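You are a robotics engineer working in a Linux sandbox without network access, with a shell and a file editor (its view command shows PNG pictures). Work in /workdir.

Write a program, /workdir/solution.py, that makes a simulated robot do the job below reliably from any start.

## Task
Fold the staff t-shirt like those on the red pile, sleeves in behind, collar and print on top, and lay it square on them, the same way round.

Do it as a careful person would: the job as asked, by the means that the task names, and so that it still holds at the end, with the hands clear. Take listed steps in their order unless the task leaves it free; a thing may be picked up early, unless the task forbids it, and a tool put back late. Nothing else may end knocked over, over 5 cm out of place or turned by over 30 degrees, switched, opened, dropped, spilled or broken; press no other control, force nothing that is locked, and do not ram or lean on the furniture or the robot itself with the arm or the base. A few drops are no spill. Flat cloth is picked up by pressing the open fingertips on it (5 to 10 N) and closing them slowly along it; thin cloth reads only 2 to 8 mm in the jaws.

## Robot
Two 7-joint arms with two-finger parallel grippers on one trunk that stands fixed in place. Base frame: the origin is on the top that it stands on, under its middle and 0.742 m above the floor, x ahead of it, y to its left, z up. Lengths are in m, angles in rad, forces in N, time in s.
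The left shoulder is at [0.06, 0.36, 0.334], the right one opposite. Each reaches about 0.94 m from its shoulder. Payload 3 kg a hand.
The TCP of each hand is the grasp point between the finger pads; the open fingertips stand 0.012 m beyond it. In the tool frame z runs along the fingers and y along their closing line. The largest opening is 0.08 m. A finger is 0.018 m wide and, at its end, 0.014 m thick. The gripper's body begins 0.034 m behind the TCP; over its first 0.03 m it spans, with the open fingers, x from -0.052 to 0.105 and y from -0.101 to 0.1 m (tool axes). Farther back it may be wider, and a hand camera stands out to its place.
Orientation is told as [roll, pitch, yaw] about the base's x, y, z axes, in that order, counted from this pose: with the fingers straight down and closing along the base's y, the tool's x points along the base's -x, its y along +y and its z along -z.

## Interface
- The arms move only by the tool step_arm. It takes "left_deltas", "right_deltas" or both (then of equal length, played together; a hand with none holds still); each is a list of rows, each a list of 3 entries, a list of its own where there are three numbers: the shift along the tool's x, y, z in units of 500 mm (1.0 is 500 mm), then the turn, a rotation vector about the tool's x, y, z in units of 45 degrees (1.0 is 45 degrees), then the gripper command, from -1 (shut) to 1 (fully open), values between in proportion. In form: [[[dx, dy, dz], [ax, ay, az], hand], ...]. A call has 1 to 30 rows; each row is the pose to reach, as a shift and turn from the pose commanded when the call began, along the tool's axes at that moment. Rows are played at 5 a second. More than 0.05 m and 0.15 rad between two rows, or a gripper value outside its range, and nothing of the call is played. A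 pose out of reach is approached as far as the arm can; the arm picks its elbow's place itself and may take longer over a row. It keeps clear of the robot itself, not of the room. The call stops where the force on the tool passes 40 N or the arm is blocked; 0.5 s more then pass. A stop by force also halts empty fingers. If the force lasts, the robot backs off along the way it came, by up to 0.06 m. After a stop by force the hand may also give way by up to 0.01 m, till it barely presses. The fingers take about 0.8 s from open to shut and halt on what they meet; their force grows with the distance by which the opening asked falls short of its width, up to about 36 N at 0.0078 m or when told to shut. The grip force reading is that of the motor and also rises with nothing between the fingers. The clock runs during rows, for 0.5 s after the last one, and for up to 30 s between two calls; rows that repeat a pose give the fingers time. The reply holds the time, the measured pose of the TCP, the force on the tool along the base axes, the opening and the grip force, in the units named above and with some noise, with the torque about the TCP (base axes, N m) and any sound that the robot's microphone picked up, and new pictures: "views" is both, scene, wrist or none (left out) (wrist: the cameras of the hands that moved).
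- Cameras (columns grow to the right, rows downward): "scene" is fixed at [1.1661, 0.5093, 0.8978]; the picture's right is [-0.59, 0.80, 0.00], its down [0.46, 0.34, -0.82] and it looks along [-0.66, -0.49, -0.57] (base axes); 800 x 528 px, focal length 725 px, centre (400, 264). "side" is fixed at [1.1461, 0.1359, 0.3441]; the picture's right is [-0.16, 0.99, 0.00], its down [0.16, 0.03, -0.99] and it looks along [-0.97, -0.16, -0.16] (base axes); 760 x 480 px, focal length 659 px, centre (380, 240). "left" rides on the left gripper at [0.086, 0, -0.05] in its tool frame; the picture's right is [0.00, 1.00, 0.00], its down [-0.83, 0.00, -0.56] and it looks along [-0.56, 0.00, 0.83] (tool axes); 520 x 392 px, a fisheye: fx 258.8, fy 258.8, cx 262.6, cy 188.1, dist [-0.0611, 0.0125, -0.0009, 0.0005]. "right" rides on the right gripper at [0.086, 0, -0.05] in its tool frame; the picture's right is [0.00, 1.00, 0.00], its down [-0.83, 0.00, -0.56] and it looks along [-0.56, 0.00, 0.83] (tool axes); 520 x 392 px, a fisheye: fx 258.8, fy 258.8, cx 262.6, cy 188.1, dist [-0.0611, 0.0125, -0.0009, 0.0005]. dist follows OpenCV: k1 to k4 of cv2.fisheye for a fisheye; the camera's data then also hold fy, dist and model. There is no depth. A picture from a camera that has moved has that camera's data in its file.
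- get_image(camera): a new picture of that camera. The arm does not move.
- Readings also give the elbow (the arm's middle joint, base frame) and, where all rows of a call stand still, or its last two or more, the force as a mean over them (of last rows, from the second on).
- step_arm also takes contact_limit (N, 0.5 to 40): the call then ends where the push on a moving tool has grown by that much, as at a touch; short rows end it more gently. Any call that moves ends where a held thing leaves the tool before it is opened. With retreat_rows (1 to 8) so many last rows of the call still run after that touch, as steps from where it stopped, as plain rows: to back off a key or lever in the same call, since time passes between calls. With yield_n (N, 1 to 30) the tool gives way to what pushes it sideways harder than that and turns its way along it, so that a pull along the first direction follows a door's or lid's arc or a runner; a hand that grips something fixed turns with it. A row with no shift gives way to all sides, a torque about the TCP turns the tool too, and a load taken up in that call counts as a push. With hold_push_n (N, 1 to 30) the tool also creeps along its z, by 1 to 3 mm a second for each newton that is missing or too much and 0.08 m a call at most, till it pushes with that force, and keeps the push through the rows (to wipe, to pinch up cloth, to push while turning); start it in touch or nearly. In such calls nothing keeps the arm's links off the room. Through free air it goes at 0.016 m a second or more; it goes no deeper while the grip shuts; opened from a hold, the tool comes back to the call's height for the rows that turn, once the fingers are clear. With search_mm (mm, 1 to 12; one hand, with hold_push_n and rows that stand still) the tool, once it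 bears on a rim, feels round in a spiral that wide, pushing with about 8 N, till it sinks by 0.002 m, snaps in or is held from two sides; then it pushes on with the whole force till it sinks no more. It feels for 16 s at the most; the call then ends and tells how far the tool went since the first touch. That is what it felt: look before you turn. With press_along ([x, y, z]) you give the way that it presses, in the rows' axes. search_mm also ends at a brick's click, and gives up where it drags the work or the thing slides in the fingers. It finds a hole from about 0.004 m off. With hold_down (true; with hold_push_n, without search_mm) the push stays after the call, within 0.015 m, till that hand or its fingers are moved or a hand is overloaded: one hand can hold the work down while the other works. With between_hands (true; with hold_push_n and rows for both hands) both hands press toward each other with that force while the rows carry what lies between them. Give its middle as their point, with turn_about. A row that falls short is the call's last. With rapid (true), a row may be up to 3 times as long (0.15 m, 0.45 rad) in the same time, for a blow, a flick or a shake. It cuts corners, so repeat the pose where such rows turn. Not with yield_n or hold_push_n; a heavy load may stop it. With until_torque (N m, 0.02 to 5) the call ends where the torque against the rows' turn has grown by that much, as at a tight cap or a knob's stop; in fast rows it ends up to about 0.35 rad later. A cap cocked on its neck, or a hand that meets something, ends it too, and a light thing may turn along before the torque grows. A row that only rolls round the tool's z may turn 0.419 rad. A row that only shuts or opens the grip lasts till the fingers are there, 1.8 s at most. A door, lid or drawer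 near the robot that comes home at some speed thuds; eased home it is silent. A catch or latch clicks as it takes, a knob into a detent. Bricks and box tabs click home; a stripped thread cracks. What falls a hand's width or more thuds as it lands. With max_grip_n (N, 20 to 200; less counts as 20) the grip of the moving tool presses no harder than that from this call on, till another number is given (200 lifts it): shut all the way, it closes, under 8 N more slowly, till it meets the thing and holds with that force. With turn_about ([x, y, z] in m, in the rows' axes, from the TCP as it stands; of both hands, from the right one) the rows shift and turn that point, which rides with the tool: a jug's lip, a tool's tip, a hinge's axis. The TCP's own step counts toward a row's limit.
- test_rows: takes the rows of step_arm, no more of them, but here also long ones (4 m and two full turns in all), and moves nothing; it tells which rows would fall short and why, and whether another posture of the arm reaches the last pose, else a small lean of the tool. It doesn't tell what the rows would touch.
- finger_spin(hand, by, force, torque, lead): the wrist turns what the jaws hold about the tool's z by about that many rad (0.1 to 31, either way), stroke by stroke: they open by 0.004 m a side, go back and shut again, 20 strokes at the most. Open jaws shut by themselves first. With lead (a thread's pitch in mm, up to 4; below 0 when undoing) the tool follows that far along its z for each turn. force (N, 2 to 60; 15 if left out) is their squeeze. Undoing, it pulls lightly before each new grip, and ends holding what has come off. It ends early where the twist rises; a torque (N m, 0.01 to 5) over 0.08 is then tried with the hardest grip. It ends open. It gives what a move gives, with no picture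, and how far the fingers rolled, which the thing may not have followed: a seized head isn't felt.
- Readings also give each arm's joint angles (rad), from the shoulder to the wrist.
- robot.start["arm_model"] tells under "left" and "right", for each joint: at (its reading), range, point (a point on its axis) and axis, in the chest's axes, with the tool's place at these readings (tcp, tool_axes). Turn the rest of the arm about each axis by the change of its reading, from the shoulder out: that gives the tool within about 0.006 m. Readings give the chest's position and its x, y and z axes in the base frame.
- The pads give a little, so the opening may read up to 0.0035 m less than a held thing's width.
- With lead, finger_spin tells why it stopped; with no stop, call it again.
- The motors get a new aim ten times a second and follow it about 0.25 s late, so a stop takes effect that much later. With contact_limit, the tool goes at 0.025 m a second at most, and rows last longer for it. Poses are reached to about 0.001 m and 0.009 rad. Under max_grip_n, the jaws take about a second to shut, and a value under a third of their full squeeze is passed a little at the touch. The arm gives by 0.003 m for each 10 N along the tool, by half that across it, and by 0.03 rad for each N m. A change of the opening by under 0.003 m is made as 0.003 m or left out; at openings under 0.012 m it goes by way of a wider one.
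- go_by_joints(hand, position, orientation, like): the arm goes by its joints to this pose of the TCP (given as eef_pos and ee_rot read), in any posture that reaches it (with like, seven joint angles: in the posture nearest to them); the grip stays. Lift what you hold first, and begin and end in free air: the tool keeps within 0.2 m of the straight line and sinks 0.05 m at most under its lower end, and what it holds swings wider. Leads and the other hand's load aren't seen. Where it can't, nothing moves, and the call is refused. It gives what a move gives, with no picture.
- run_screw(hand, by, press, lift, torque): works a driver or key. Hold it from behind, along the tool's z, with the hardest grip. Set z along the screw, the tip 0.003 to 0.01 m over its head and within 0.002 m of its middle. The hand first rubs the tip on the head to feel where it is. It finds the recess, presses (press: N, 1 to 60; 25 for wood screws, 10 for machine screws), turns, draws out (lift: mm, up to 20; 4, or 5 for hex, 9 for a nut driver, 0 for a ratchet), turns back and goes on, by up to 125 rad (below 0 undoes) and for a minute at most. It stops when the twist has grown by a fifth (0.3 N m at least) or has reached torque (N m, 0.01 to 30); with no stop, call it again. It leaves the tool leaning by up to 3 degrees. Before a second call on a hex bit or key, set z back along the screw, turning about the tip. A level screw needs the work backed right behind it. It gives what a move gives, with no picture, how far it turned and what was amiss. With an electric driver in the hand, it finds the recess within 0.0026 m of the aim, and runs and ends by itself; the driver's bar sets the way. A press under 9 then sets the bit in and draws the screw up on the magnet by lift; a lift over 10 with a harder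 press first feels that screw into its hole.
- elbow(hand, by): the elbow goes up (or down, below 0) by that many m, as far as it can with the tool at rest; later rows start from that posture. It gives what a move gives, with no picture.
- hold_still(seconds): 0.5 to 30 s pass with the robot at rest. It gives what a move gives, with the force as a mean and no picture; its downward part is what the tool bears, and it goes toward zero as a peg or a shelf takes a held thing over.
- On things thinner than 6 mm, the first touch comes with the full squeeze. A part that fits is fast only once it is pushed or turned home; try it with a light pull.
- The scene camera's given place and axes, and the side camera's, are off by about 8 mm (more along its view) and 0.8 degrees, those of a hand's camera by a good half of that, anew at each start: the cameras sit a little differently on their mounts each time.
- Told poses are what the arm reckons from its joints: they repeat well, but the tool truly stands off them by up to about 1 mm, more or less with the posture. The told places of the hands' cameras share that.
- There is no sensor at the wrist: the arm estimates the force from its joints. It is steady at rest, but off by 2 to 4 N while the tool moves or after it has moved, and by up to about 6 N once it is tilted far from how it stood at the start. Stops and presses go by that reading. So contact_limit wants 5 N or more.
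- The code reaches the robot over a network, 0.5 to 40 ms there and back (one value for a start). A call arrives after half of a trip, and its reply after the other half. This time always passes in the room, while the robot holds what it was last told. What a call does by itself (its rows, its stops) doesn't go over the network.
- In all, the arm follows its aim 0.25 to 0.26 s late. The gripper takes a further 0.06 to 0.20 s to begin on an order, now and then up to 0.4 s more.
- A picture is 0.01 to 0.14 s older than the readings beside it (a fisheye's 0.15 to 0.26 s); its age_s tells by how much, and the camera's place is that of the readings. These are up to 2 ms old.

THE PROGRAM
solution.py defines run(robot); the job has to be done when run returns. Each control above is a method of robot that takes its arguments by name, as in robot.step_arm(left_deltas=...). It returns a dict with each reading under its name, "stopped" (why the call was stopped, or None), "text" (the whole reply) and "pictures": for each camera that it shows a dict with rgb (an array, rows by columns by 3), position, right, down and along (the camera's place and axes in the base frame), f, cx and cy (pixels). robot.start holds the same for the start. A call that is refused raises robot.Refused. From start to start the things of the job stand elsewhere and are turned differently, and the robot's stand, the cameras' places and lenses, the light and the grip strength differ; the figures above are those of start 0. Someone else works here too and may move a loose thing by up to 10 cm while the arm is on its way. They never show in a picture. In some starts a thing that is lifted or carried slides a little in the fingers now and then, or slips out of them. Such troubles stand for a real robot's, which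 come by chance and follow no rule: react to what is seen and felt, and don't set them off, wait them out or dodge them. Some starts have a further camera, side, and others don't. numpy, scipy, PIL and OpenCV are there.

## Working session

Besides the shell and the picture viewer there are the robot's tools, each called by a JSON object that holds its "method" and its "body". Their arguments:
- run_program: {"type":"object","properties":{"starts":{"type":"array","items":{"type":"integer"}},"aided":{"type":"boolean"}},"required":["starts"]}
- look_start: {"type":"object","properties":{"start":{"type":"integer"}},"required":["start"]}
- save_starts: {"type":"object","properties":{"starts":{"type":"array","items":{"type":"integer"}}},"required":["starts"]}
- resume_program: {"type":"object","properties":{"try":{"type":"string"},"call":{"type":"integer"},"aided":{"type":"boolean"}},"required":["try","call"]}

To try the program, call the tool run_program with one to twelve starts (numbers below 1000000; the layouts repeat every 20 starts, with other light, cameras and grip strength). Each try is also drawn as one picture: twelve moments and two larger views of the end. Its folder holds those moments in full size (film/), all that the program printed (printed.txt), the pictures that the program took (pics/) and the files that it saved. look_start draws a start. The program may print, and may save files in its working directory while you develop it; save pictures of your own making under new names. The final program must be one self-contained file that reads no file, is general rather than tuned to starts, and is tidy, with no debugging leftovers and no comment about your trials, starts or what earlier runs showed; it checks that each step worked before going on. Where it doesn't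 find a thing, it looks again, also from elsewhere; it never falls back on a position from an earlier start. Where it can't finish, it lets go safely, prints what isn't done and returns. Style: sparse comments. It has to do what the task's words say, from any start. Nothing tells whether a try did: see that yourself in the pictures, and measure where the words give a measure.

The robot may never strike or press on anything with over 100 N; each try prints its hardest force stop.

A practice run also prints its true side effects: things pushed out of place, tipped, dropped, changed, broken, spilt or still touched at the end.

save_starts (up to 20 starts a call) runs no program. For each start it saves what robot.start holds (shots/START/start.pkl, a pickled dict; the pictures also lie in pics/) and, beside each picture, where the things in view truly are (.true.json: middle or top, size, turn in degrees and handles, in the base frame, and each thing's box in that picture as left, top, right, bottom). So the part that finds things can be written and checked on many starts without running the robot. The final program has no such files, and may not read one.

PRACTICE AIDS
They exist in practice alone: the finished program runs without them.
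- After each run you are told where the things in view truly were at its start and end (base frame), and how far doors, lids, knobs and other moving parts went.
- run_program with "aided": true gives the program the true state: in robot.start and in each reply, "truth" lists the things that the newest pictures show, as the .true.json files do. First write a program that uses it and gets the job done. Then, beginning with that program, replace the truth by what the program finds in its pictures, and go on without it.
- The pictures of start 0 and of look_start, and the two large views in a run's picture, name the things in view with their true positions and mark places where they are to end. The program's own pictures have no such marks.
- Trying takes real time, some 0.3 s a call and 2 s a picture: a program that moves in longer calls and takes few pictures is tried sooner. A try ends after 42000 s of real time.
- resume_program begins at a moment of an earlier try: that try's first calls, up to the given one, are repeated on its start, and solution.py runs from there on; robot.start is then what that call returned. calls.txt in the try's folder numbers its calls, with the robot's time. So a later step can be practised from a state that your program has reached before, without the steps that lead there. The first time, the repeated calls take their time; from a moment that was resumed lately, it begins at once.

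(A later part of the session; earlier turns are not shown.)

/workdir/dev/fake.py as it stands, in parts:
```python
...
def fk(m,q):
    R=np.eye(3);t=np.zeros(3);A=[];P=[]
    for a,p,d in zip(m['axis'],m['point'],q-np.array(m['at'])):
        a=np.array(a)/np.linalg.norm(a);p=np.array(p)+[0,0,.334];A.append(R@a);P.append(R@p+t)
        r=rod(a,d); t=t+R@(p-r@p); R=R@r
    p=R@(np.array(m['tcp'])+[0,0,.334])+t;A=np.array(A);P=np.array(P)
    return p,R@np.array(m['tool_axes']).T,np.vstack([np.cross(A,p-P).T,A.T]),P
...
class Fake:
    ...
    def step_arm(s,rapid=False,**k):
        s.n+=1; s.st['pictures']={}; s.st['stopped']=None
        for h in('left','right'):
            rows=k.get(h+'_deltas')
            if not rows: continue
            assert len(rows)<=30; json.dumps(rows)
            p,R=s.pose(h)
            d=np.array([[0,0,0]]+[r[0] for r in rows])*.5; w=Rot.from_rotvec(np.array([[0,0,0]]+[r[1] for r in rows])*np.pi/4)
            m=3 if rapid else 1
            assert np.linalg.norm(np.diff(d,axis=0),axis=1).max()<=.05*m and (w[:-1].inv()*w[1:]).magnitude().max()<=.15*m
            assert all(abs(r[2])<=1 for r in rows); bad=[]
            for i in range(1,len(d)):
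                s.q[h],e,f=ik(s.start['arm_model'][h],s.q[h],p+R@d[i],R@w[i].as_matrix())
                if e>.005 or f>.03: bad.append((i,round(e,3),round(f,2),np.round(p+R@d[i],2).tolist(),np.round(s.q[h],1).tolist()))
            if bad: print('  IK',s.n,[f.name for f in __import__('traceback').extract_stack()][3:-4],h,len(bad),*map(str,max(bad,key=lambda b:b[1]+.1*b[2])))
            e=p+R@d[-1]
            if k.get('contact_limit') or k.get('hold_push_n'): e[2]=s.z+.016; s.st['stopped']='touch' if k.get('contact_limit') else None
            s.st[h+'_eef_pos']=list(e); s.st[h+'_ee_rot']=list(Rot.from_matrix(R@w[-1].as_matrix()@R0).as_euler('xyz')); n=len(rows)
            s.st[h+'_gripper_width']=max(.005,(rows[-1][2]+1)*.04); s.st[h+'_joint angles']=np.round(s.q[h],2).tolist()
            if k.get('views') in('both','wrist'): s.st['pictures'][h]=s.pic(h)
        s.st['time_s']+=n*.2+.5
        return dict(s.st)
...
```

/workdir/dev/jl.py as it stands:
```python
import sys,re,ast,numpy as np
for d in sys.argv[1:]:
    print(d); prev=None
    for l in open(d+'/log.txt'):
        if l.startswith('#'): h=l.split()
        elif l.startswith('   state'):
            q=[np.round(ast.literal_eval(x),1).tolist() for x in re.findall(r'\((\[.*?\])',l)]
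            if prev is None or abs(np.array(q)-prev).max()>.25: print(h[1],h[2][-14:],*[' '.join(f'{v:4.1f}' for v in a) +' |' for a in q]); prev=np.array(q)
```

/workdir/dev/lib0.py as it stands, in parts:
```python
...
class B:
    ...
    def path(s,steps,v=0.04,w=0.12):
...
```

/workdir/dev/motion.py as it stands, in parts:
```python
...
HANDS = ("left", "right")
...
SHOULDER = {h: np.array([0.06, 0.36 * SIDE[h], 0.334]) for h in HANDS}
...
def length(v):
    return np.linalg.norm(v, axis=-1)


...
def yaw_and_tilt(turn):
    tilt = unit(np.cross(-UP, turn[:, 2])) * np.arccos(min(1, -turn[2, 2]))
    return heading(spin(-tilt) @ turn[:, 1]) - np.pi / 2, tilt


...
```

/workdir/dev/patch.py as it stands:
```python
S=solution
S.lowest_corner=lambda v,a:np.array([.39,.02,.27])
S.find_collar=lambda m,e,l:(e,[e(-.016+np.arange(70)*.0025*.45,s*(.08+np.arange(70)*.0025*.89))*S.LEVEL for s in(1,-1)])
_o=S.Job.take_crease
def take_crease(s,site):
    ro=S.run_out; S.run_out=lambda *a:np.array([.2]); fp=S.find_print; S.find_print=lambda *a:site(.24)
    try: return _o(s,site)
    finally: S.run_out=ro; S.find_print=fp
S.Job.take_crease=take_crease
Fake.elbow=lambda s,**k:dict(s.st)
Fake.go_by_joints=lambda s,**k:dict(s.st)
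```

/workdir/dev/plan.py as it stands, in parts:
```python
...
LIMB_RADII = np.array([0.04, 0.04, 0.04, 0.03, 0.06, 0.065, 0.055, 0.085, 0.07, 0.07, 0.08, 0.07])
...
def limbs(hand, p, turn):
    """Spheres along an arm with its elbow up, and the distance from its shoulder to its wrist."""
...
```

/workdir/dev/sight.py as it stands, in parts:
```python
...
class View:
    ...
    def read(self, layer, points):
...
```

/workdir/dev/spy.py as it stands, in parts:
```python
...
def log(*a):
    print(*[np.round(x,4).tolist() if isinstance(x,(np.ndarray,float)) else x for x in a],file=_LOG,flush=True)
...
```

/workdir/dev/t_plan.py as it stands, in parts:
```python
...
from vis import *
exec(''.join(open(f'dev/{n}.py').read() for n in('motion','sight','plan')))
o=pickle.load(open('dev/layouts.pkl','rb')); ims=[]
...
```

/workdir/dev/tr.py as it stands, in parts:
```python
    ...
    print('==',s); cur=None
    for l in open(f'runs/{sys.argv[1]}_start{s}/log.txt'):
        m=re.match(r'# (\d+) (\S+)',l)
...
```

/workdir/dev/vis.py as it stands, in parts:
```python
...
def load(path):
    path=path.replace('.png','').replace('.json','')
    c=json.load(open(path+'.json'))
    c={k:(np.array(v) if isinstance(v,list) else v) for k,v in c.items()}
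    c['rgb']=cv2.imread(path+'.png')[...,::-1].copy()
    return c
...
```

View /workdir/v/a.jpg

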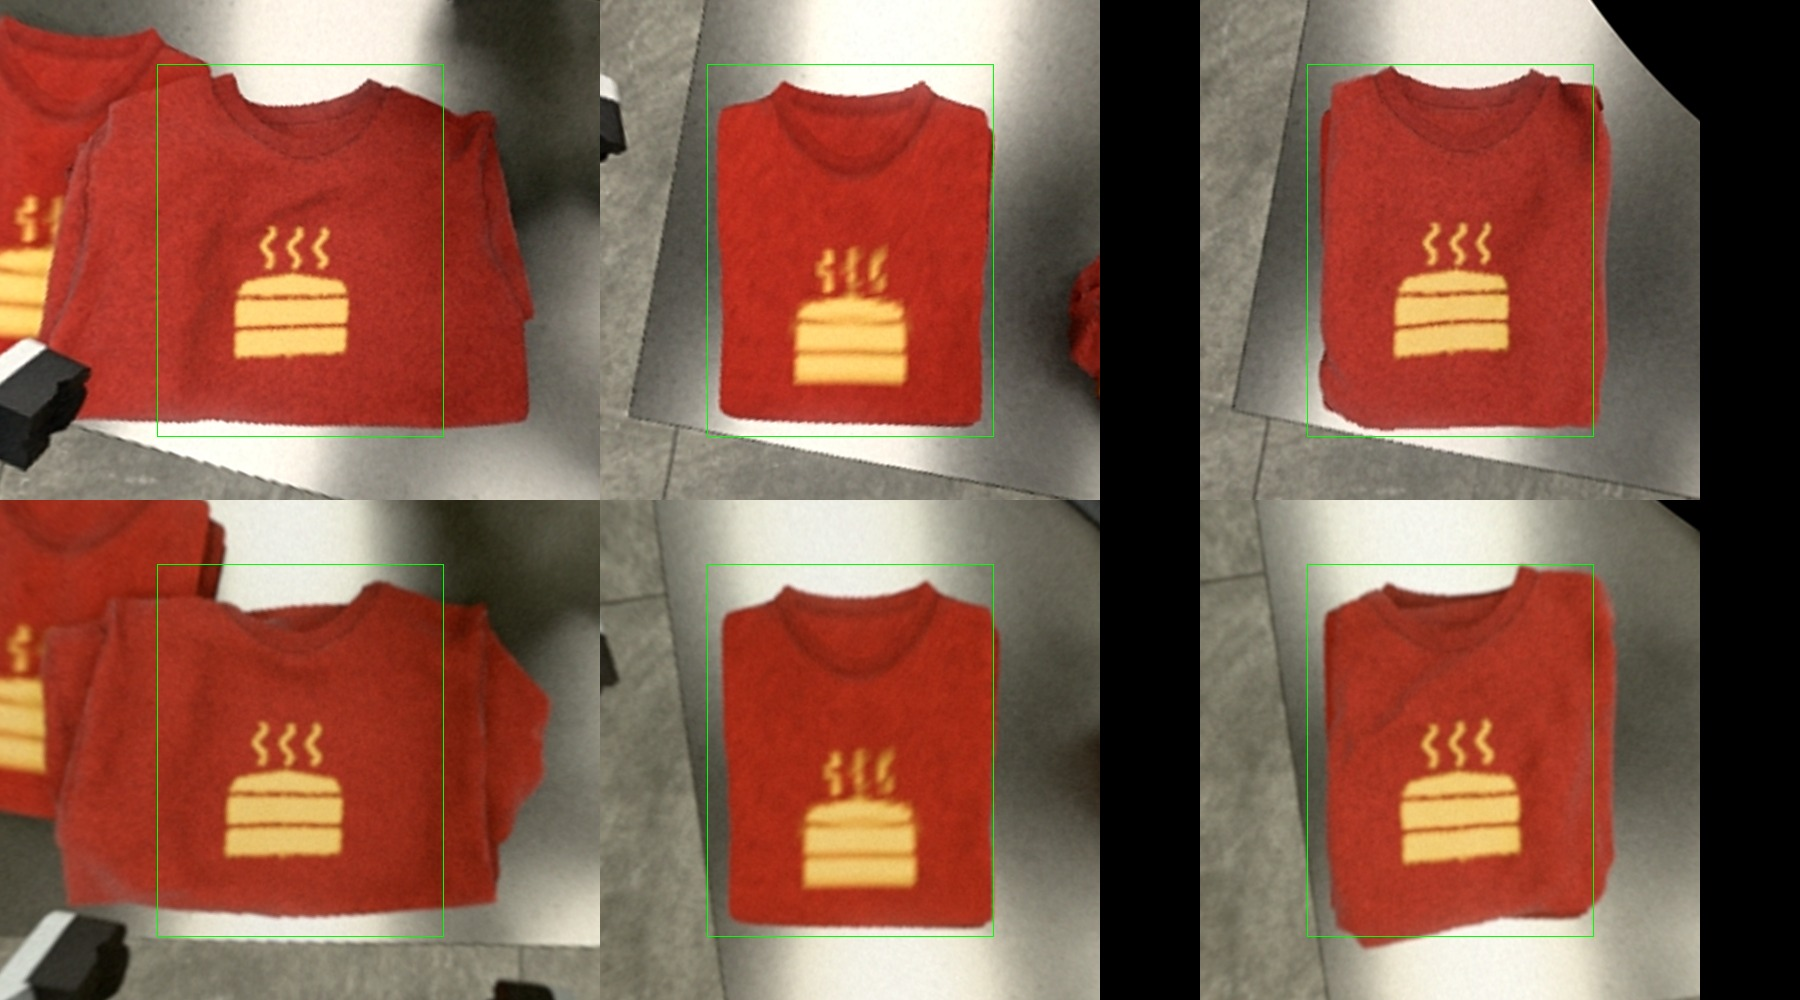

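```bash
cd /workdir && cat > /tmp/z.py <<'E'
import sys,re,ast; sys.path.insert(0,'dev')
from vis import *
exec(''.join(open(f'dev/{n}.py').read() for n in('motion','sight','plan')))
src=open('dev/fake.py').read(); exec(src[src.index('def rod'):src.index('def ik')])
for s in sys.argv[3:]:
  M=pickle.load(open(f'shots/{int(s)%20}/start.pkl','rb'))['arm_model']; print('==',s)
  for l in open(f'runs/{sys.argv[1]}_start{s}/log.txt'):
    if l.startswith('# '): cur=l.split()[1:3]
    elif l.startswith('   state') and re.search(sys.argv[2],cur[1]):
        q=[np.array(eval(x)) for x in re.findall(r'\((\[.*?\])',l)]; out=[]; sp=[]; mo=[]
        for h,qq in zip(HANDS,q):
            p,R,J,P=fk(M[h],qq); y,t=yaw_and_tilt(R); L,_=limbs(h,p,R); mo.append(L.copy())
            out.append(f"{h[0]} q{np.round(qq,1).tolist()} y{y:.1f} t{np.round(t[:2],1).tolist()} de{length(P[3]-L[10]):.2f}")
            L[7:11]=[L[7]+f*(P[3]-L[7]) for f in(0,.33,.66,1)]; L[11]=(P[3]+SHOULDER[h])/2; sp.append(L)
        g=[length(a[0][:,None]-a[1])-LIMB_RADII[:,None]-LIMB_RADII for a in(sp,mo)]
        print(cur[0],cur[1][-12:],*out,'gap %.3f %.3f'%(g[0].min(),g[1].min()),*np.unravel_index(g[0].argmin(),g[0].shape))
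E
cp /tmp/z.py dev/jl.py; python3 dev/jl.py 012 . 8 | tr -d ','; python3 dev/jl.py 012 'lay_on|crease' 15 12 17 5 | tr -d ','
```

```text
== 8
1 k/photograph l q[0.3 0.2 -0.1 1.4 0.0 2.1 -0.0] y-0.1 t[0.1 0.5] de0.00 r q[0.2 0.1 0.4 1.4 -0.0 2.1 0.0] y0.6 t[-0.3 0.4] de0.01 gap 0.200 0.200 7 6
2 k/photograph l q[0.0 -0.4 -0.6 2.4 -0.3 1.2 -0.9] y-0.5 t[-0.0 0.0] de0.08 r q[-0.2 -0.2 0.1 2.1 0.2 1.7 0.4] y-0.5 t[0.2 0.4] de0.01 gap 0.603 0.545 11 11
3 k/photograph l q[0.0 -0.4 -0.6 2.4 -0.3 1.2 -0.9] y-0.5 t[-0.0 0.0] de0.08 r q[0.4 -1.0 0.0 2.8 -0.4 1.0 -2.1] y-3.6 t[-0.2 -0.4] de0.03 gap 0.523 0.479 11 7
4 k/photograph l q[0.7 0.3 0.4 1.4 -0.1 1.5 0.1] y-1.0 t[0.1 0.0] de0.03 r q[-0.2 -0.4 -0.3 2.4 -0.1 1.1 -1.0] y0.5 t[0.0 0.0] de0.04 gap 0.195 0.184 0 8
5 k/photograph l q[0.5 0.5 0.3 1.3 -0.1 1.8 0.1] y-0.7 t[0.3 0.4] de0.02 r q[-0.2 -0.4 -0.3 2.4 -0.1 1.1 -1.0] y0.5 t[0.0 0.0] de0.04 gap 0.395 0.395 0 2
6 by_tip/pinch l q[0.2 0.7 0.4 2.1 -0.6 0.5 -2.5] y-3.5 t[0.0 -0.0] de0.09 r q[-0.2 -0.4 -0.3 2.4 -0.1 1.1 -1.0] y0.5 t[0.0 0.0] de0.04 gap 0.499 0.447 6 2
7 by_tip/pinch l q[0.2 0.7 0.4 2.1 -0.6 0.5 -2.5] y-3.5 t[0.0 -0.0] de0.09 r q[-0.2 -0.4 -0.3 2.4 -0.1 1.1 -1.0] y0.5 t[0.0 0.0] de0.04 gap 0.504 0.447 6 2
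8 by_tip/pinch l q[0.2 0.7 0.4 2.1 -0.6 0.5 -2.5] y-3.5 t[-0.0 0.0] de0.09 r q[-0.2 -0.4 -0.3 2.4 -0.1 1.1 -1.0] y0.5 t[0.0 0.0] de0.04 gap 0.506 0.448 6 2
9 lift_by_tip l q[-0.0 -0.3 0.6 1.1 0.5 0.7 -2.9] y-3.5 t[-1.2 -1.0] de0.05 r q[-0.2 -0.4 -0.3 2.4 -0.1 1.1 -1.0] y0.5 t[0.0 0.0] de0.04 gap 0.486 0.451 7 10
10 t/photograph l q[-0.0 -0.3 0.6 1.1 0.5 0.7 -2.9] y-3.5 t[-1.2 -1.0] de0.05 r q[0.7 -0.5 -0.8 2.8 1.0 1.1 -2.3] y-4.7 t[1.2 0.0] de0.12 gap 0.574 0.456 7 10
11 t/photograph l q[-0.0 -0.3 0.6 1.1 0.5 0.7 -2.9] y-3.5 t[-1.2 -1.0] de0.05 r q[0.6 0.7 -0.6 1.4 1.0 2.2 -2.6] y-3.7 t[0.6 1.0] de0.08 gap 0.427 0.480 8 10
12 t/photograph l q[-0.0 -0.3 0.6 1.1 0.5 0.7 -2.9] y-3.5 t[-1.2 -1.0] de0.05 r q[0.8 0.3 -0.9 2.2 1.0 1.8 -2.5] y-4.2 t[1.0 0.6] de0.07 gap 0.403 0.459 7 10
13 take_lowest l q[-0.0 -0.3 0.6 1.1 0.5 0.7 -2.9] y-3.5 t[-1.2 -1.0] de0.05 r q[1.0 0.3 -0.5 2.2 1.7 1.7 -2.5] y-4.2 t[1.4 0.8] de0.05 gap 0.361 0.387 8 10
14 take_lowest l q[-0.0 -0.3 0.6 1.1 0.5 0.7 -2.9] y-3.5 t[-1.2 -1.0] de0.05 r q[1.0 0.3 -0.5 2.2 1.7 1.7 -2.5] y-4.2 t[1.4 0.8] de0.05 gap 0.361 0.388 8 10
15 spread l q[-0.6 -1.0 -0.5 2.9 -0.4 1.3 -2.4] y-1.6 t[-0.1 0.0] de0.14 r q[1.0 -0.2 0.2 1.3 0.1 2.0 -0.2] y1.5 t[-0.0 0.1] de0.02 gap 0.241 0.116 10 2
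16 raise_elbows l q[-1.0 -0.9 -0.1 2.9 -0.0 1.2 -2.7] y-1.6 t[-0.1 -0.0] de0.03 r q[1.0 -0.2 0.2 1.3 0.1 2.0 -0.2] y1.5 t[-0.0 0.1] de0.02 gap 0.136 0.115 10 2
17 spread l q[-1.0 -0.9 -0.1 2.9 -0.0 1.2 -2.7] y-1.6 t[-0.1 0.0] de0.03 r q[1.0 -0.2 0.2 1.3 0.1 2.0 -0.2] y1.5 t[0.0 0.1] de0.02 gap 0.136 0.116 10 2
18 spread l q[-0.7 0.4 0.1 2.6 -0.1 0.2 -2.1] y-1.6 t[-0.0 0.0] de0.01 r q[0.8 -0.1 0.0 2.0 0.0 1.3 -0.7] y1.5 t[-0.0 0.0] de0.00 gap 0.308 0.302 11 2
19 spread l q[-0.7 0.4 0.1 2.6 -0.1 0.2 -2.1] y-1.6 t[-0.0 0.0] de0.01 r q[0.7 0.6 -0.1 1.9 0.1 0.7 -1.0] y1.5 t[0.0 0.0] de0.01 gap 0.457 0.457 7 2
20 spread l q[-0.7 0.4 0.1 2.6 -0.1 0.2 -2.1] y-1.6 t[-0.0 -0.0] de0.01 r q[0.7 0.6 -0.1 1.9 0.1 0.7 -1.0] y1.5 t[0.0 0.0] de0.01 gap 0.457 0.457 7 2
21 k/photograph l q[-0.7 -0.8 0.7 2.5 0.3 1.8 -0.5] y-0.2 t[0.1 0.5] de0.19 r q[0.1 -0.5 -0.6 2.4 -0.3 1.2 -0.9] y0.5 t[0.0 0.0] de0.09 gap 0.448 0.548 10 11
22 raise_elbows l q[0.0 -0.6 0.1 2.5 0.0 1.7 -0.1] y-0.2 t[0.1 0.5] de0.03 r q[0.1 -0.5 -0.6 2.4 -0.3 1.2 -0.9] y0.5 t[0.0 0.0] de0.09 gap 0.596 0.548 0 11
23 ulders/pinch l q[-0.4 0.3 -0.0 2.9 -0.4 -0.0 1.8] y-4.4 t[-0.0 -0.0] de0.01 r q[0.9 0.6 0.3 2.1 -0.4 0.4 1.4] y0.1 t[0.0 0.0] de0.06 gap 0.126 0.126 7 2
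24 ulders/pinch l q[-0.4 0.3 -0.1 2.9 -0.4 -0.1 1.8] y-4.4 t[-0.0 -0.0] de0.01 r q[0.9 0.6 0.3 2.1 -0.4 0.4 1.4] y0.1 t[0.0 0.0] de0.06 gap 0.123 0.123 7 2
25 ulders/pinch l q[-0.4 0.3 -0.1 2.9 -0.4 -0.1 1.8] y-4.4 t[-0.0 -0.0] de0.01 r q[0.9 0.7 0.3 2.1 -0.4 0.4 1.4] y0.1 t[0.0 0.0] de0.06 gap 0.125 0.125 7 5
26 ulders/pinch l q[-0.4 0.3 -0.1 2.9 -0.4 -0.1 1.8] y-4.4 t[-0.0 -0.0] de0.01 r q[0.9 0.7 0.3 2.1 -0.4 0.4 1.4] y0.1 t[0.0 0.0] de0.06 gap 0.125 0.125 7 5
27 halve l q[0.9 -0.6 -0.0 1.6 -0.0 2.1 -1.8] y-2.7 t[-0.0 -0.0] de0.01 r q[0.4 -0.3 0.1 1.4 0.1 2.0 0.2] y0.4 t[0.0 0.0] de0.02 gap 0.099 0.099 2 2
28 halve l q[1.0 -0.7 0.1 1.7 0.1 2.1 -1.6] y-2.7 t[0.0 -0.0] de0.04 r q[0.4 -0.6 0.1 1.7 0.1 2.0 0.1] y0.4 t[0.0 0.0] de0.04 gap 0.097 0.097 2 2
29 halve l q[0.9 -0.4 -0.6 2.5 -0.3 1.0 -2.3] y-2.7 t[0.0 -0.0] de0.08 r q[0.4 0.3 0.2 1.7 -0.1 1.1 0.2] y0.4 t[-0.0 0.0] de0.01 gap 0.096 0.096 2 2
30 halve l q[0.9 -0.5 -0.4 2.9 -0.2 0.9 -2.0] y-2.7 t[-0.0 0.2] de0.07 r q[0.4 -0.1 0.2 2.5 0.0 0.7 0.1] y0.4 t[0.0 0.0] de0.00 gap 0.094 0.094 2 2
31 halve l q[1.4 0.2 -0.2 2.9 -0.7 0.4 -0.8] y-2.7 t[0.4 -0.2] de0.01 r q[0.4 0.1 0.3 2.9 -0.4 0.4 0.6] y0.4 t[-0.2 0.0] de0.02 gap 0.084 0.084 2 2
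32 halve l q[1.4 0.2 -0.2 2.9 -0.7 0.4 -0.8] y-2.7 t[0.3 -0.2] de0.01 r q[0.4 0.1 0.3 2.9 -0.4 0.4 0.6] y0.4 t[-0.2 0.0] de0.02 gap 0.084 0.084 2 2
33 k/photograph l q[1.0 0.0 -0.1 1.9 0.0 1.7 0.0] y-0.8 t[0.4 0.3] de0.00 r q[0.1 -0.4 -0.6 2.4 -0.3 1.2 -0.9] y0.5 t[-0.0 0.0] de0.08 gap 0.352 0.314 0 11
34 crease/pinch l q[0.7 0.3 -0.1 2.8 0.7 0.1 -2.8] y-2.7 t[-0.0 -0.0] de0.04 r q[0.9 0.5 0.4 2.4 -0.6 0.3 1.4] y0.5 t[0.0 0.0] de0.08 gap 0.060 0.060 7 5
35 crease/pinch l q[0.7 0.3 -0.1 2.8 0.7 0.1 -2.8] y-2.7 t[-0.0 -0.0] de0.04 r q[0.9 0.5 0.4 2.4 -0.6 0.3 1.4] y0.5 t[-0.0 0.0] de0.08 gap 0.060 0.060 7 5
36 crease/pinch l q[0.7 0.4 -0.1 2.8 0.7 0.0 -2.8] y-2.7 t[-0.0 -0.0] de0.04 r q[0.9 0.5 0.4 2.4 -0.6 0.3 1.4] y0.5 t[-0.0 0.0] de0.08 gap 0.059 0.059 7 5
37 crease/pinch l q[0.7 0.4 -0.1 2.8 0.7 0.0 -2.8] y-2.7 t[0.0 -0.0] de0.04 r q[0.9 0.5 0.4 2.4 -0.6 0.3 1.4] y0.5 t[-0.0 0.0] de0.08 gap 0.060 0.060 7 5
38 lay_on_pile l q[1.1 -0.2 -0.5 2.3 -0.1 1.0 -2.0] y-2.7 t[0.0 0.0] de0.04 r q[0.6 -0.6 0.5 2.6 0.3 1.1 0.4] y0.5 t[-0.0 0.0] de0.09 gap 0.076 0.076 7 5
39 lay_on_pile l q[1.0 0.3 -0.3 1.2 0.1 1.2 -2.4] y-3.2 t[-0.3 -0.3] de0.01 r q[0.4 -0.8 0.2 2.2 0.1 1.7 0.6] y-0.0 t[0.0 -0.1] de0.07 gap 0.045 0.045 8 2
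41 lay_on_pile l q[1.1 1.0 -0.1 0.9 0.2 0.3 -2.3] y-3.2 t[-0.8 -0.5] de0.01 r q[0.2 -1.1 -0.4 2.9 -0.4 1.4 0.1] y-0.0 t[-0.0 0.1] de0.15 gap 0.065 0.065 7 2
42 lay_on_pile l q[0.7 0.9 0.4 1.3 -0.2 0.6 -2.2] y-3.2 t[-0.5 -0.1] de0.05 r q[0.4 -0.7 -0.0 3.0 -0.4 1.1 0.6] y-0.0 t[-0.4 0.1] de0.02 gap 0.022 0.022 7 5
== 15
36 crease/pinch l q[0.3 0.5 0.2 2.2 -0.1 0.7 -3.0] y-3.6 t[0.1 0.3] de0.03 r q[-1.3 -0.9 2.5 1.9 0.7 0.6 1.1] y-0.3 t[-0.0 -0.1] de0.14 gap 0.036 0.034 8 6
37 crease/pinch l q[0.3 0.5 0.2 2.2 -0.1 0.7 -3.0] y-3.6 t[0.1 0.3] de0.03 r q[-1.3 -0.9 2.5 1.9 0.7 0.6 1.1] y-0.3 t[-0.0 -0.1] de0.13 gap 0.041 0.039 8 6
38 crease/pinch l q[0.3 0.6 0.2 2.2 -0.1 0.7 -2.9] y-3.6 t[0.1 0.3] de0.04 r q[-1.3 -0.9 2.5 1.9 0.7 0.6 1.1] y-0.3 t[-0.0 -0.1] de0.13 gap 0.040 0.038 8 6
39 crease/pinch l q[0.3 0.6 0.2 2.2 -0.1 0.7 -3.0] y-3.6 t[0.1 0.3] de0.04 r q[-1.3 -0.9 2.5 1.9 0.7 0.6 1.1] y-0.3 t[-0.0 -0.1] de0.13 gap 0.040 0.038 8 6
40 lay_on_pile l q[0.4 -0.1 0.4 2.2 0.1 1.1 -2.8] y-3.6 t[0.0 0.0] de0.02 r q[0.4 -0.6 0.9 2.6 0.5 0.6 1.3] y-0.4 t[0.3 -0.3] de0.16 gap 0.043 0.048 8 5
41 lay_on_pile l q[0.3 -0.3 0.4 1.7 0.1 1.7 -2.0] y-2.7 t[-0.0 0.0] de0.03 r q[0.6 -0.7 0.3 2.1 0.2 1.8 0.4] y0.5 t[-0.0 -0.0] de0.09 gap 0.052 0.052 7 5
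43 lay_on_pile l q[0.6 0.7 0.5 1.2 -0.3 1.3 -1.6] y-2.7 t[-0.0 -0.0] de0.04 r q[0.4 -1.0 -0.2 2.9 -0.2 1.3 -0.1] y0.5 t[0.0 -0.0] de0.08 gap 0.062 0.062 7 5
44 lay_on_pile l q[0.4 0.4 0.3 2.7 -0.3 -0.5 -1.8] y-2.7 t[-0.4 -0.2] de0.06 r q[0.5 0.2 0.7 2.7 -0.7 0.7 1.4] y0.5 t[-0.4 -0.2] de0.06 gap 0.046 0.046 7 5
45 lay_on_pile l q[0.4 0.4 0.3 2.7 -0.3 -0.5 -1.8] y-2.7 t[-0.4 -0.2] de0.06 r q[0.5 0.2 0.7 2.7 -0.7 0.7 1.4] y0.5 t[-0.4 -0.2] de0.06 gap 0.047 0.047 7 5
46 lay_on_pile l q[0.1 0.2 0.5 2.9 -0.6 -0.4 -1.6] y-2.7 t[-0.4 -0.2] de0.05 r q[0.6 -0.0 0.8 2.7 -0.4 0.8 1.2] y0.5 t[-0.4 -0.2] de0.00 gap 0.052 0.052 7 5
== 12
33 crease/pinch l q[0.8 0.3 -0.0 2.8 0.2 0.0 -1.4] y-2.0 t[-0.0 -0.0] de0.01 r q[1.3 0.3 -0.1 2.9 0.6 0.1 -0.5] y1.2 t[-0.1 0.0] de0.04 gap 0.105 0.105 5 5
34 crease/pinch l q[0.8 0.3 -0.0 2.8 0.2 0.0 -1.4] y-2.0 t[-0.0 -0.0] de0.01 r q[1.3 0.3 -0.1 2.9 0.6 0.0 -0.6] y1.2 t[-0.1 0.0] de0.03 gap 0.106 0.106 5 5
35 crease/pinch l q[0.8 0.3 0.0 2.8 0.2 -0.0 -1.4] y-2.0 t[-0.0 -0.0] de0.01 r q[1.3 0.3 -0.1 2.9 0.6 0.0 -0.6] y1.2 t[-0.1 0.0] de0.03 gap 0.106 0.106 5 5
36 crease/pinch l q[0.8 0.3 0.0 2.8 0.2 -0.0 -1.4] y-2.0 t[-0.0 -0.0] de0.01 r q[1.2 0.3 -0.1 2.9 0.6 0.0 -0.6] y1.1 t[-0.1 0.0] de0.03 gap 0.105 0.105 5 5
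37 lay_on_pile l q[0.8 -0.2 -0.2 2.3 -0.0 1.0 -1.3] y-2.0 t[-0.0 0.0] de0.01 r q[1.2 -0.7 -0.5 2.7 -0.4 1.2 -0.2] y1.2 t[0.0 0.0] de0.13 gap 0.122 0.122 5 5
38 lay_on_pile l q[0.8 0.2 -0.2 1.2 0.1 1.7 -1.4] y-2.0 t[-0.1 0.0] de0.01 r q[1.2 -0.6 -0.6 1.9 -0.3 1.7 -0.5] y1.1 t[0.0 -0.0] de0.13 gap 0.137 0.137 5 5
39 raise_elbows l q[0.8 0.2 -0.2 1.2 0.1 1.7 -1.4] y-2.0 t[-0.1 0.0] de0.01 r q[0.8 -0.5 -0.4 1.9 -0.2 1.7 -0.6] y1.1 t[-0.0 -0.0] de0.07 gap 0.136 0.136 5 5
41 lay_on_pile l q[0.6 0.8 -0.1 1.1 0.3 0.5 -1.6] y-2.0 t[-0.5 -0.6] de0.01 r q[0.6 0.3 -0.7 1.8 0.2 1.1 -1.2] y1.1 t[-0.0 -0.0] de0.04 gap 0.172 0.172 2 4
42 lay_on_pile l q[0.9 0.6 -0.2 2.3 0.2 -0.2 -1.5] y-2.0 t[-0.2 -0.5] de0.04 r q[1.1 0.3 -0.8 2.6 -1.9 0.2 1.1] y1.1 t[-0.2 -0.5] de0.04 gap 0.121 0.121 5 5
43 lay_on_pile l q[0.9 0.6 -0.2 2.3 0.2 -0.2 -1.5] y-2.0 t[-0.2 -0.5] de0.04 r q[1.1 0.3 -0.8 2.6 -1.9 0.2 1.1] y1.1 t[-0.2 -0.5] de0.04 gap 0.121 0.121 5 5
44 lay_on_pile l q[1.1 0.4 -0.3 2.5 0.2 -0.2 -1.5] y-2.0 t[-0.2 -0.5] de0.05 r q[1.2 -0.1 -0.8 2.8 -1.5 0.4 0.7] y1.1 t[-0.2 -0.5] de0.05 gap 0.123 0.123 5 5
== 17
35 crease/pinch l q[0.8 0.4 -0.0 2.6 0.1 0.2 -1.7] y-2.4 t[0.0 0.0] de0.01 r q[0.7 0.3 0.1 2.8 -1.0 0.1 1.0] y0.8 t[0.0 -0.0] de0.05 gap 0.082 0.082 7 5
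36 crease/pinch l q[0.8 0.4 -0.0 2.6 0.1 0.2 -1.7] y-2.4 t[0.0 0.0] de0.01 r q[0.7 0.4 0.1 2.8 -1.0 0.0 1.0] y0.8 t[0.0 -0.0] de0.05 gap 0.082 0.082 7 5
37 crease/pinch l q[0.7 0.4 -0.0 2.6 0.1 0.2 -1.7] y-2.4 t[0.0 0.0] de0.01 r q[0.7 0.4 0.1 2.8 -1.0 0.0 1.0] y0.8 t[0.0 -0.0] de0.05 gap 0.082 0.082 7 5
38 crease/pinch l q[0.7 0.4 -0.0 2.6 0.1 0.2 -1.7] y-2.4 t[-0.0 0.0] de0.01 r q[0.7 0.4 0.1 2.8 -1.0 0.0 1.0] y0.8 t[0.0 -0.0] de0.05 gap 0.083 0.083 7 5
39 lay_on_pile l q[0.7 0.1 -0.0 2.0 0.0 1.1 -1.6] y-2.4 t[-0.0 -0.0] de0.00 r q[0.3 -0.7 0.2 2.7 0.2 1.1 -0.3] y0.8 t[-0.0 0.0] de0.05 gap 0.084 0.084 7 5
40 lay_on_pile l q[0.9 0.3 -0.0 1.2 0.0 1.3 -1.6] y-2.4 t[-0.3 -0.2] de0.00 r q[0.2 -0.7 -0.1 2.1 -0.0 1.8 -0.5] y0.7 t[0.0 0.0] de0.02 gap 0.113 0.113 5 5
42 lay_on_pile l q[0.8 1.0 0.0 0.9 0.1 0.3 -1.6] y-2.4 t[-0.7 -0.6] de0.00 r q[0.2 -0.1 -0.5 2.2 -0.1 1.0 -1.0] y0.7 t[-0.0 0.0] de0.02 gap 0.138 0.138 2 4
43 lay_on_pile l q[0.7 0.8 0.1 2.0 0.1 -0.1 -1.7] y-2.4 t[-0.5 -0.3] de0.02 r q[0.2 0.1 0.1 2.8 -1.0 0.6 0.5] y0.7 t[-0.5 -0.0] de0.03 gap 0.047 0.047 5 5
44 lay_on_pile l q[0.7 0.8 0.1 2.0 0.1 -0.1 -1.7] y-2.4 t[-0.5 -0.3] de0.02 r q[0.2 0.1 0.1 2.8 -1.0 0.6 0.5] y0.7 t[-0.5 -0.0] de0.03 gap 0.048 0.048 5 5
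45 lay_on_pile l q[0.7 0.6 0.2 2.2 0.1 -0.1 -1.7] y-2.4 t[-0.5 -0.3] de0.02 r q[0.2 -0.2 0.2 2.9 -0.6 0.7 0.2] y0.7 t[-0.5 -0.0] de0.01 gap 0.037 0.037 5 5
== 5
33 crease/pinch l q[0.8 0.5 -0.1 2.4 0.1 0.3 -2.0] y-2.6 t[-0.0 0.0] de0.02 r q[0.9 0.3 -0.0 2.9 -0.6 -0.0 0.9] y0.6 t[-0.0 0.0] de0.02 gap 0.096 0.096 7 5
34 crease/pinch l q[0.8 0.5 -0.1 2.4 0.1 0.3 -2.0] y-2.6 t[-0.0 0.0] de0.02 r q[0.9 0.3 -0.1 2.8 -0.6 -0.0 0.9] y0.6 t[-0.0 0.0] de0.02 gap 0.096 0.096 7 5
35 crease/pinch l q[0.7 0.5 -0.1 2.4 0.1 0.3 -2.0] y-2.6 t[-0.0 -0.0] de0.02 r q[0.9 0.3 -0.1 2.8 -0.6 -0.0 0.9] y0.6 t[-0.0 0.0] de0.02 gap 0.095 0.095 7 5
36 crease/pinch l q[0.7 0.5 -0.1 2.4 0.1 0.3 -2.0] y-2.6 t[-0.0 -0.0] de0.02 r q[0.9 0.3 -0.1 2.8 -0.6 -0.0 0.9] y0.6 t[0.0 0.0] de0.02 gap 0.095 0.095 7 5
37 lay_on_pile l q[0.8 0.3 -0.1 1.7 0.0 1.1 -1.8] y-2.6 t[0.0 -0.0] de0.01 r q[0.5 -0.8 0.0 2.8 0.0 1.2 -0.1] y0.6 t[0.0 0.0] de0.01 gap 0.103 0.103 7 5
38 lay_on_pile l q[0.8 0.3 -0.1 1.2 0.0 1.0 -1.6] y-2.4 t[-0.4 -0.4] de0.00 r q[0.5 -0.7 -0.3 2.0 -0.2 1.7 -0.5] y0.7 t[-0.0 0.0] de0.07 gap 0.146 0.146 4 4
40 lay_on_pile l q[0.8 1.1 -0.1 0.8 0.1 0.4 -1.6] y-2.4 t[-0.6 -0.6] de0.01 r q[0.5 0.0 -0.8 2.1 0.0 1.1 -1.1] y0.7 t[-0.0 0.0] de0.00 gap 0.178 0.178 2 2
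41 lay_on_pile l q[0.8 0.8 0.0 1.8 0.2 0.0 -1.8] y-2.4 t[-0.4 -0.3] de0.00 r q[0.4 0.1 -0.3 2.8 -1.2 0.5 0.5] y0.7 t[-0.5 -0.1] de0.02 gap 0.082 0.082 7 5
42 lay_on_pile l q[0.8 0.8 0.0 1.8 0.2 0.0 -1.8] y-2.4 t[-0.4 -0.3] de0.00 r q[0.4 0.1 -0.3 2.8 -1.2 0.5 0.6] y0.7 t[-0.5 -0.1] de0.02 gap 0.081 0.081 7 5
43 lay_on_pile l q[0.8 0.6 0.0 2.0 0.1 0.1 -1.8] y-2.4 t[-0.4 -0.3] de0.00 r q[0.5 -0.1 -0.2 2.9 -0.9 0.7 0.3] y0.7 t[-0.5 -0.1] de0.02 gap 0.069 0.069 5 5
```

```bash
cd /workdir && wc -l dev/*.py && cat dev/build.sh
```

```text
   14 dev/e1.py
   21 dev/e2.py
   40 dev/e3.py
   99 dev/e4.py
   22 dev/e5.py
  237 dev/e6.py
   25 dev/e7.py
   66 dev/fake.py
   14 dev/fin.py
   16 dev/jl.py
  252 dev/job.py
  109 dev/lib0.py
   10 dev/mont.py
  156 dev/motion.py
    8 dev/ortho.py
   11 dev/patch.py
   21 dev/pick.py
  103 dev/plan.py
  217 dev/sight.py
   32 dev/spy.py
   17 dev/t_collar.py
   20 dev/t_plan.py
   14 dev/t_probe.py
   18 dev/t_survey.py
   15 dev/tops.py
   11 dev/tr.py
   35 dev/vis.py
 1603 total
cd /workdir; cat dev/motion.py dev/sight.py dev/plan.py dev/job.py dev/spy.py > solution.py
```

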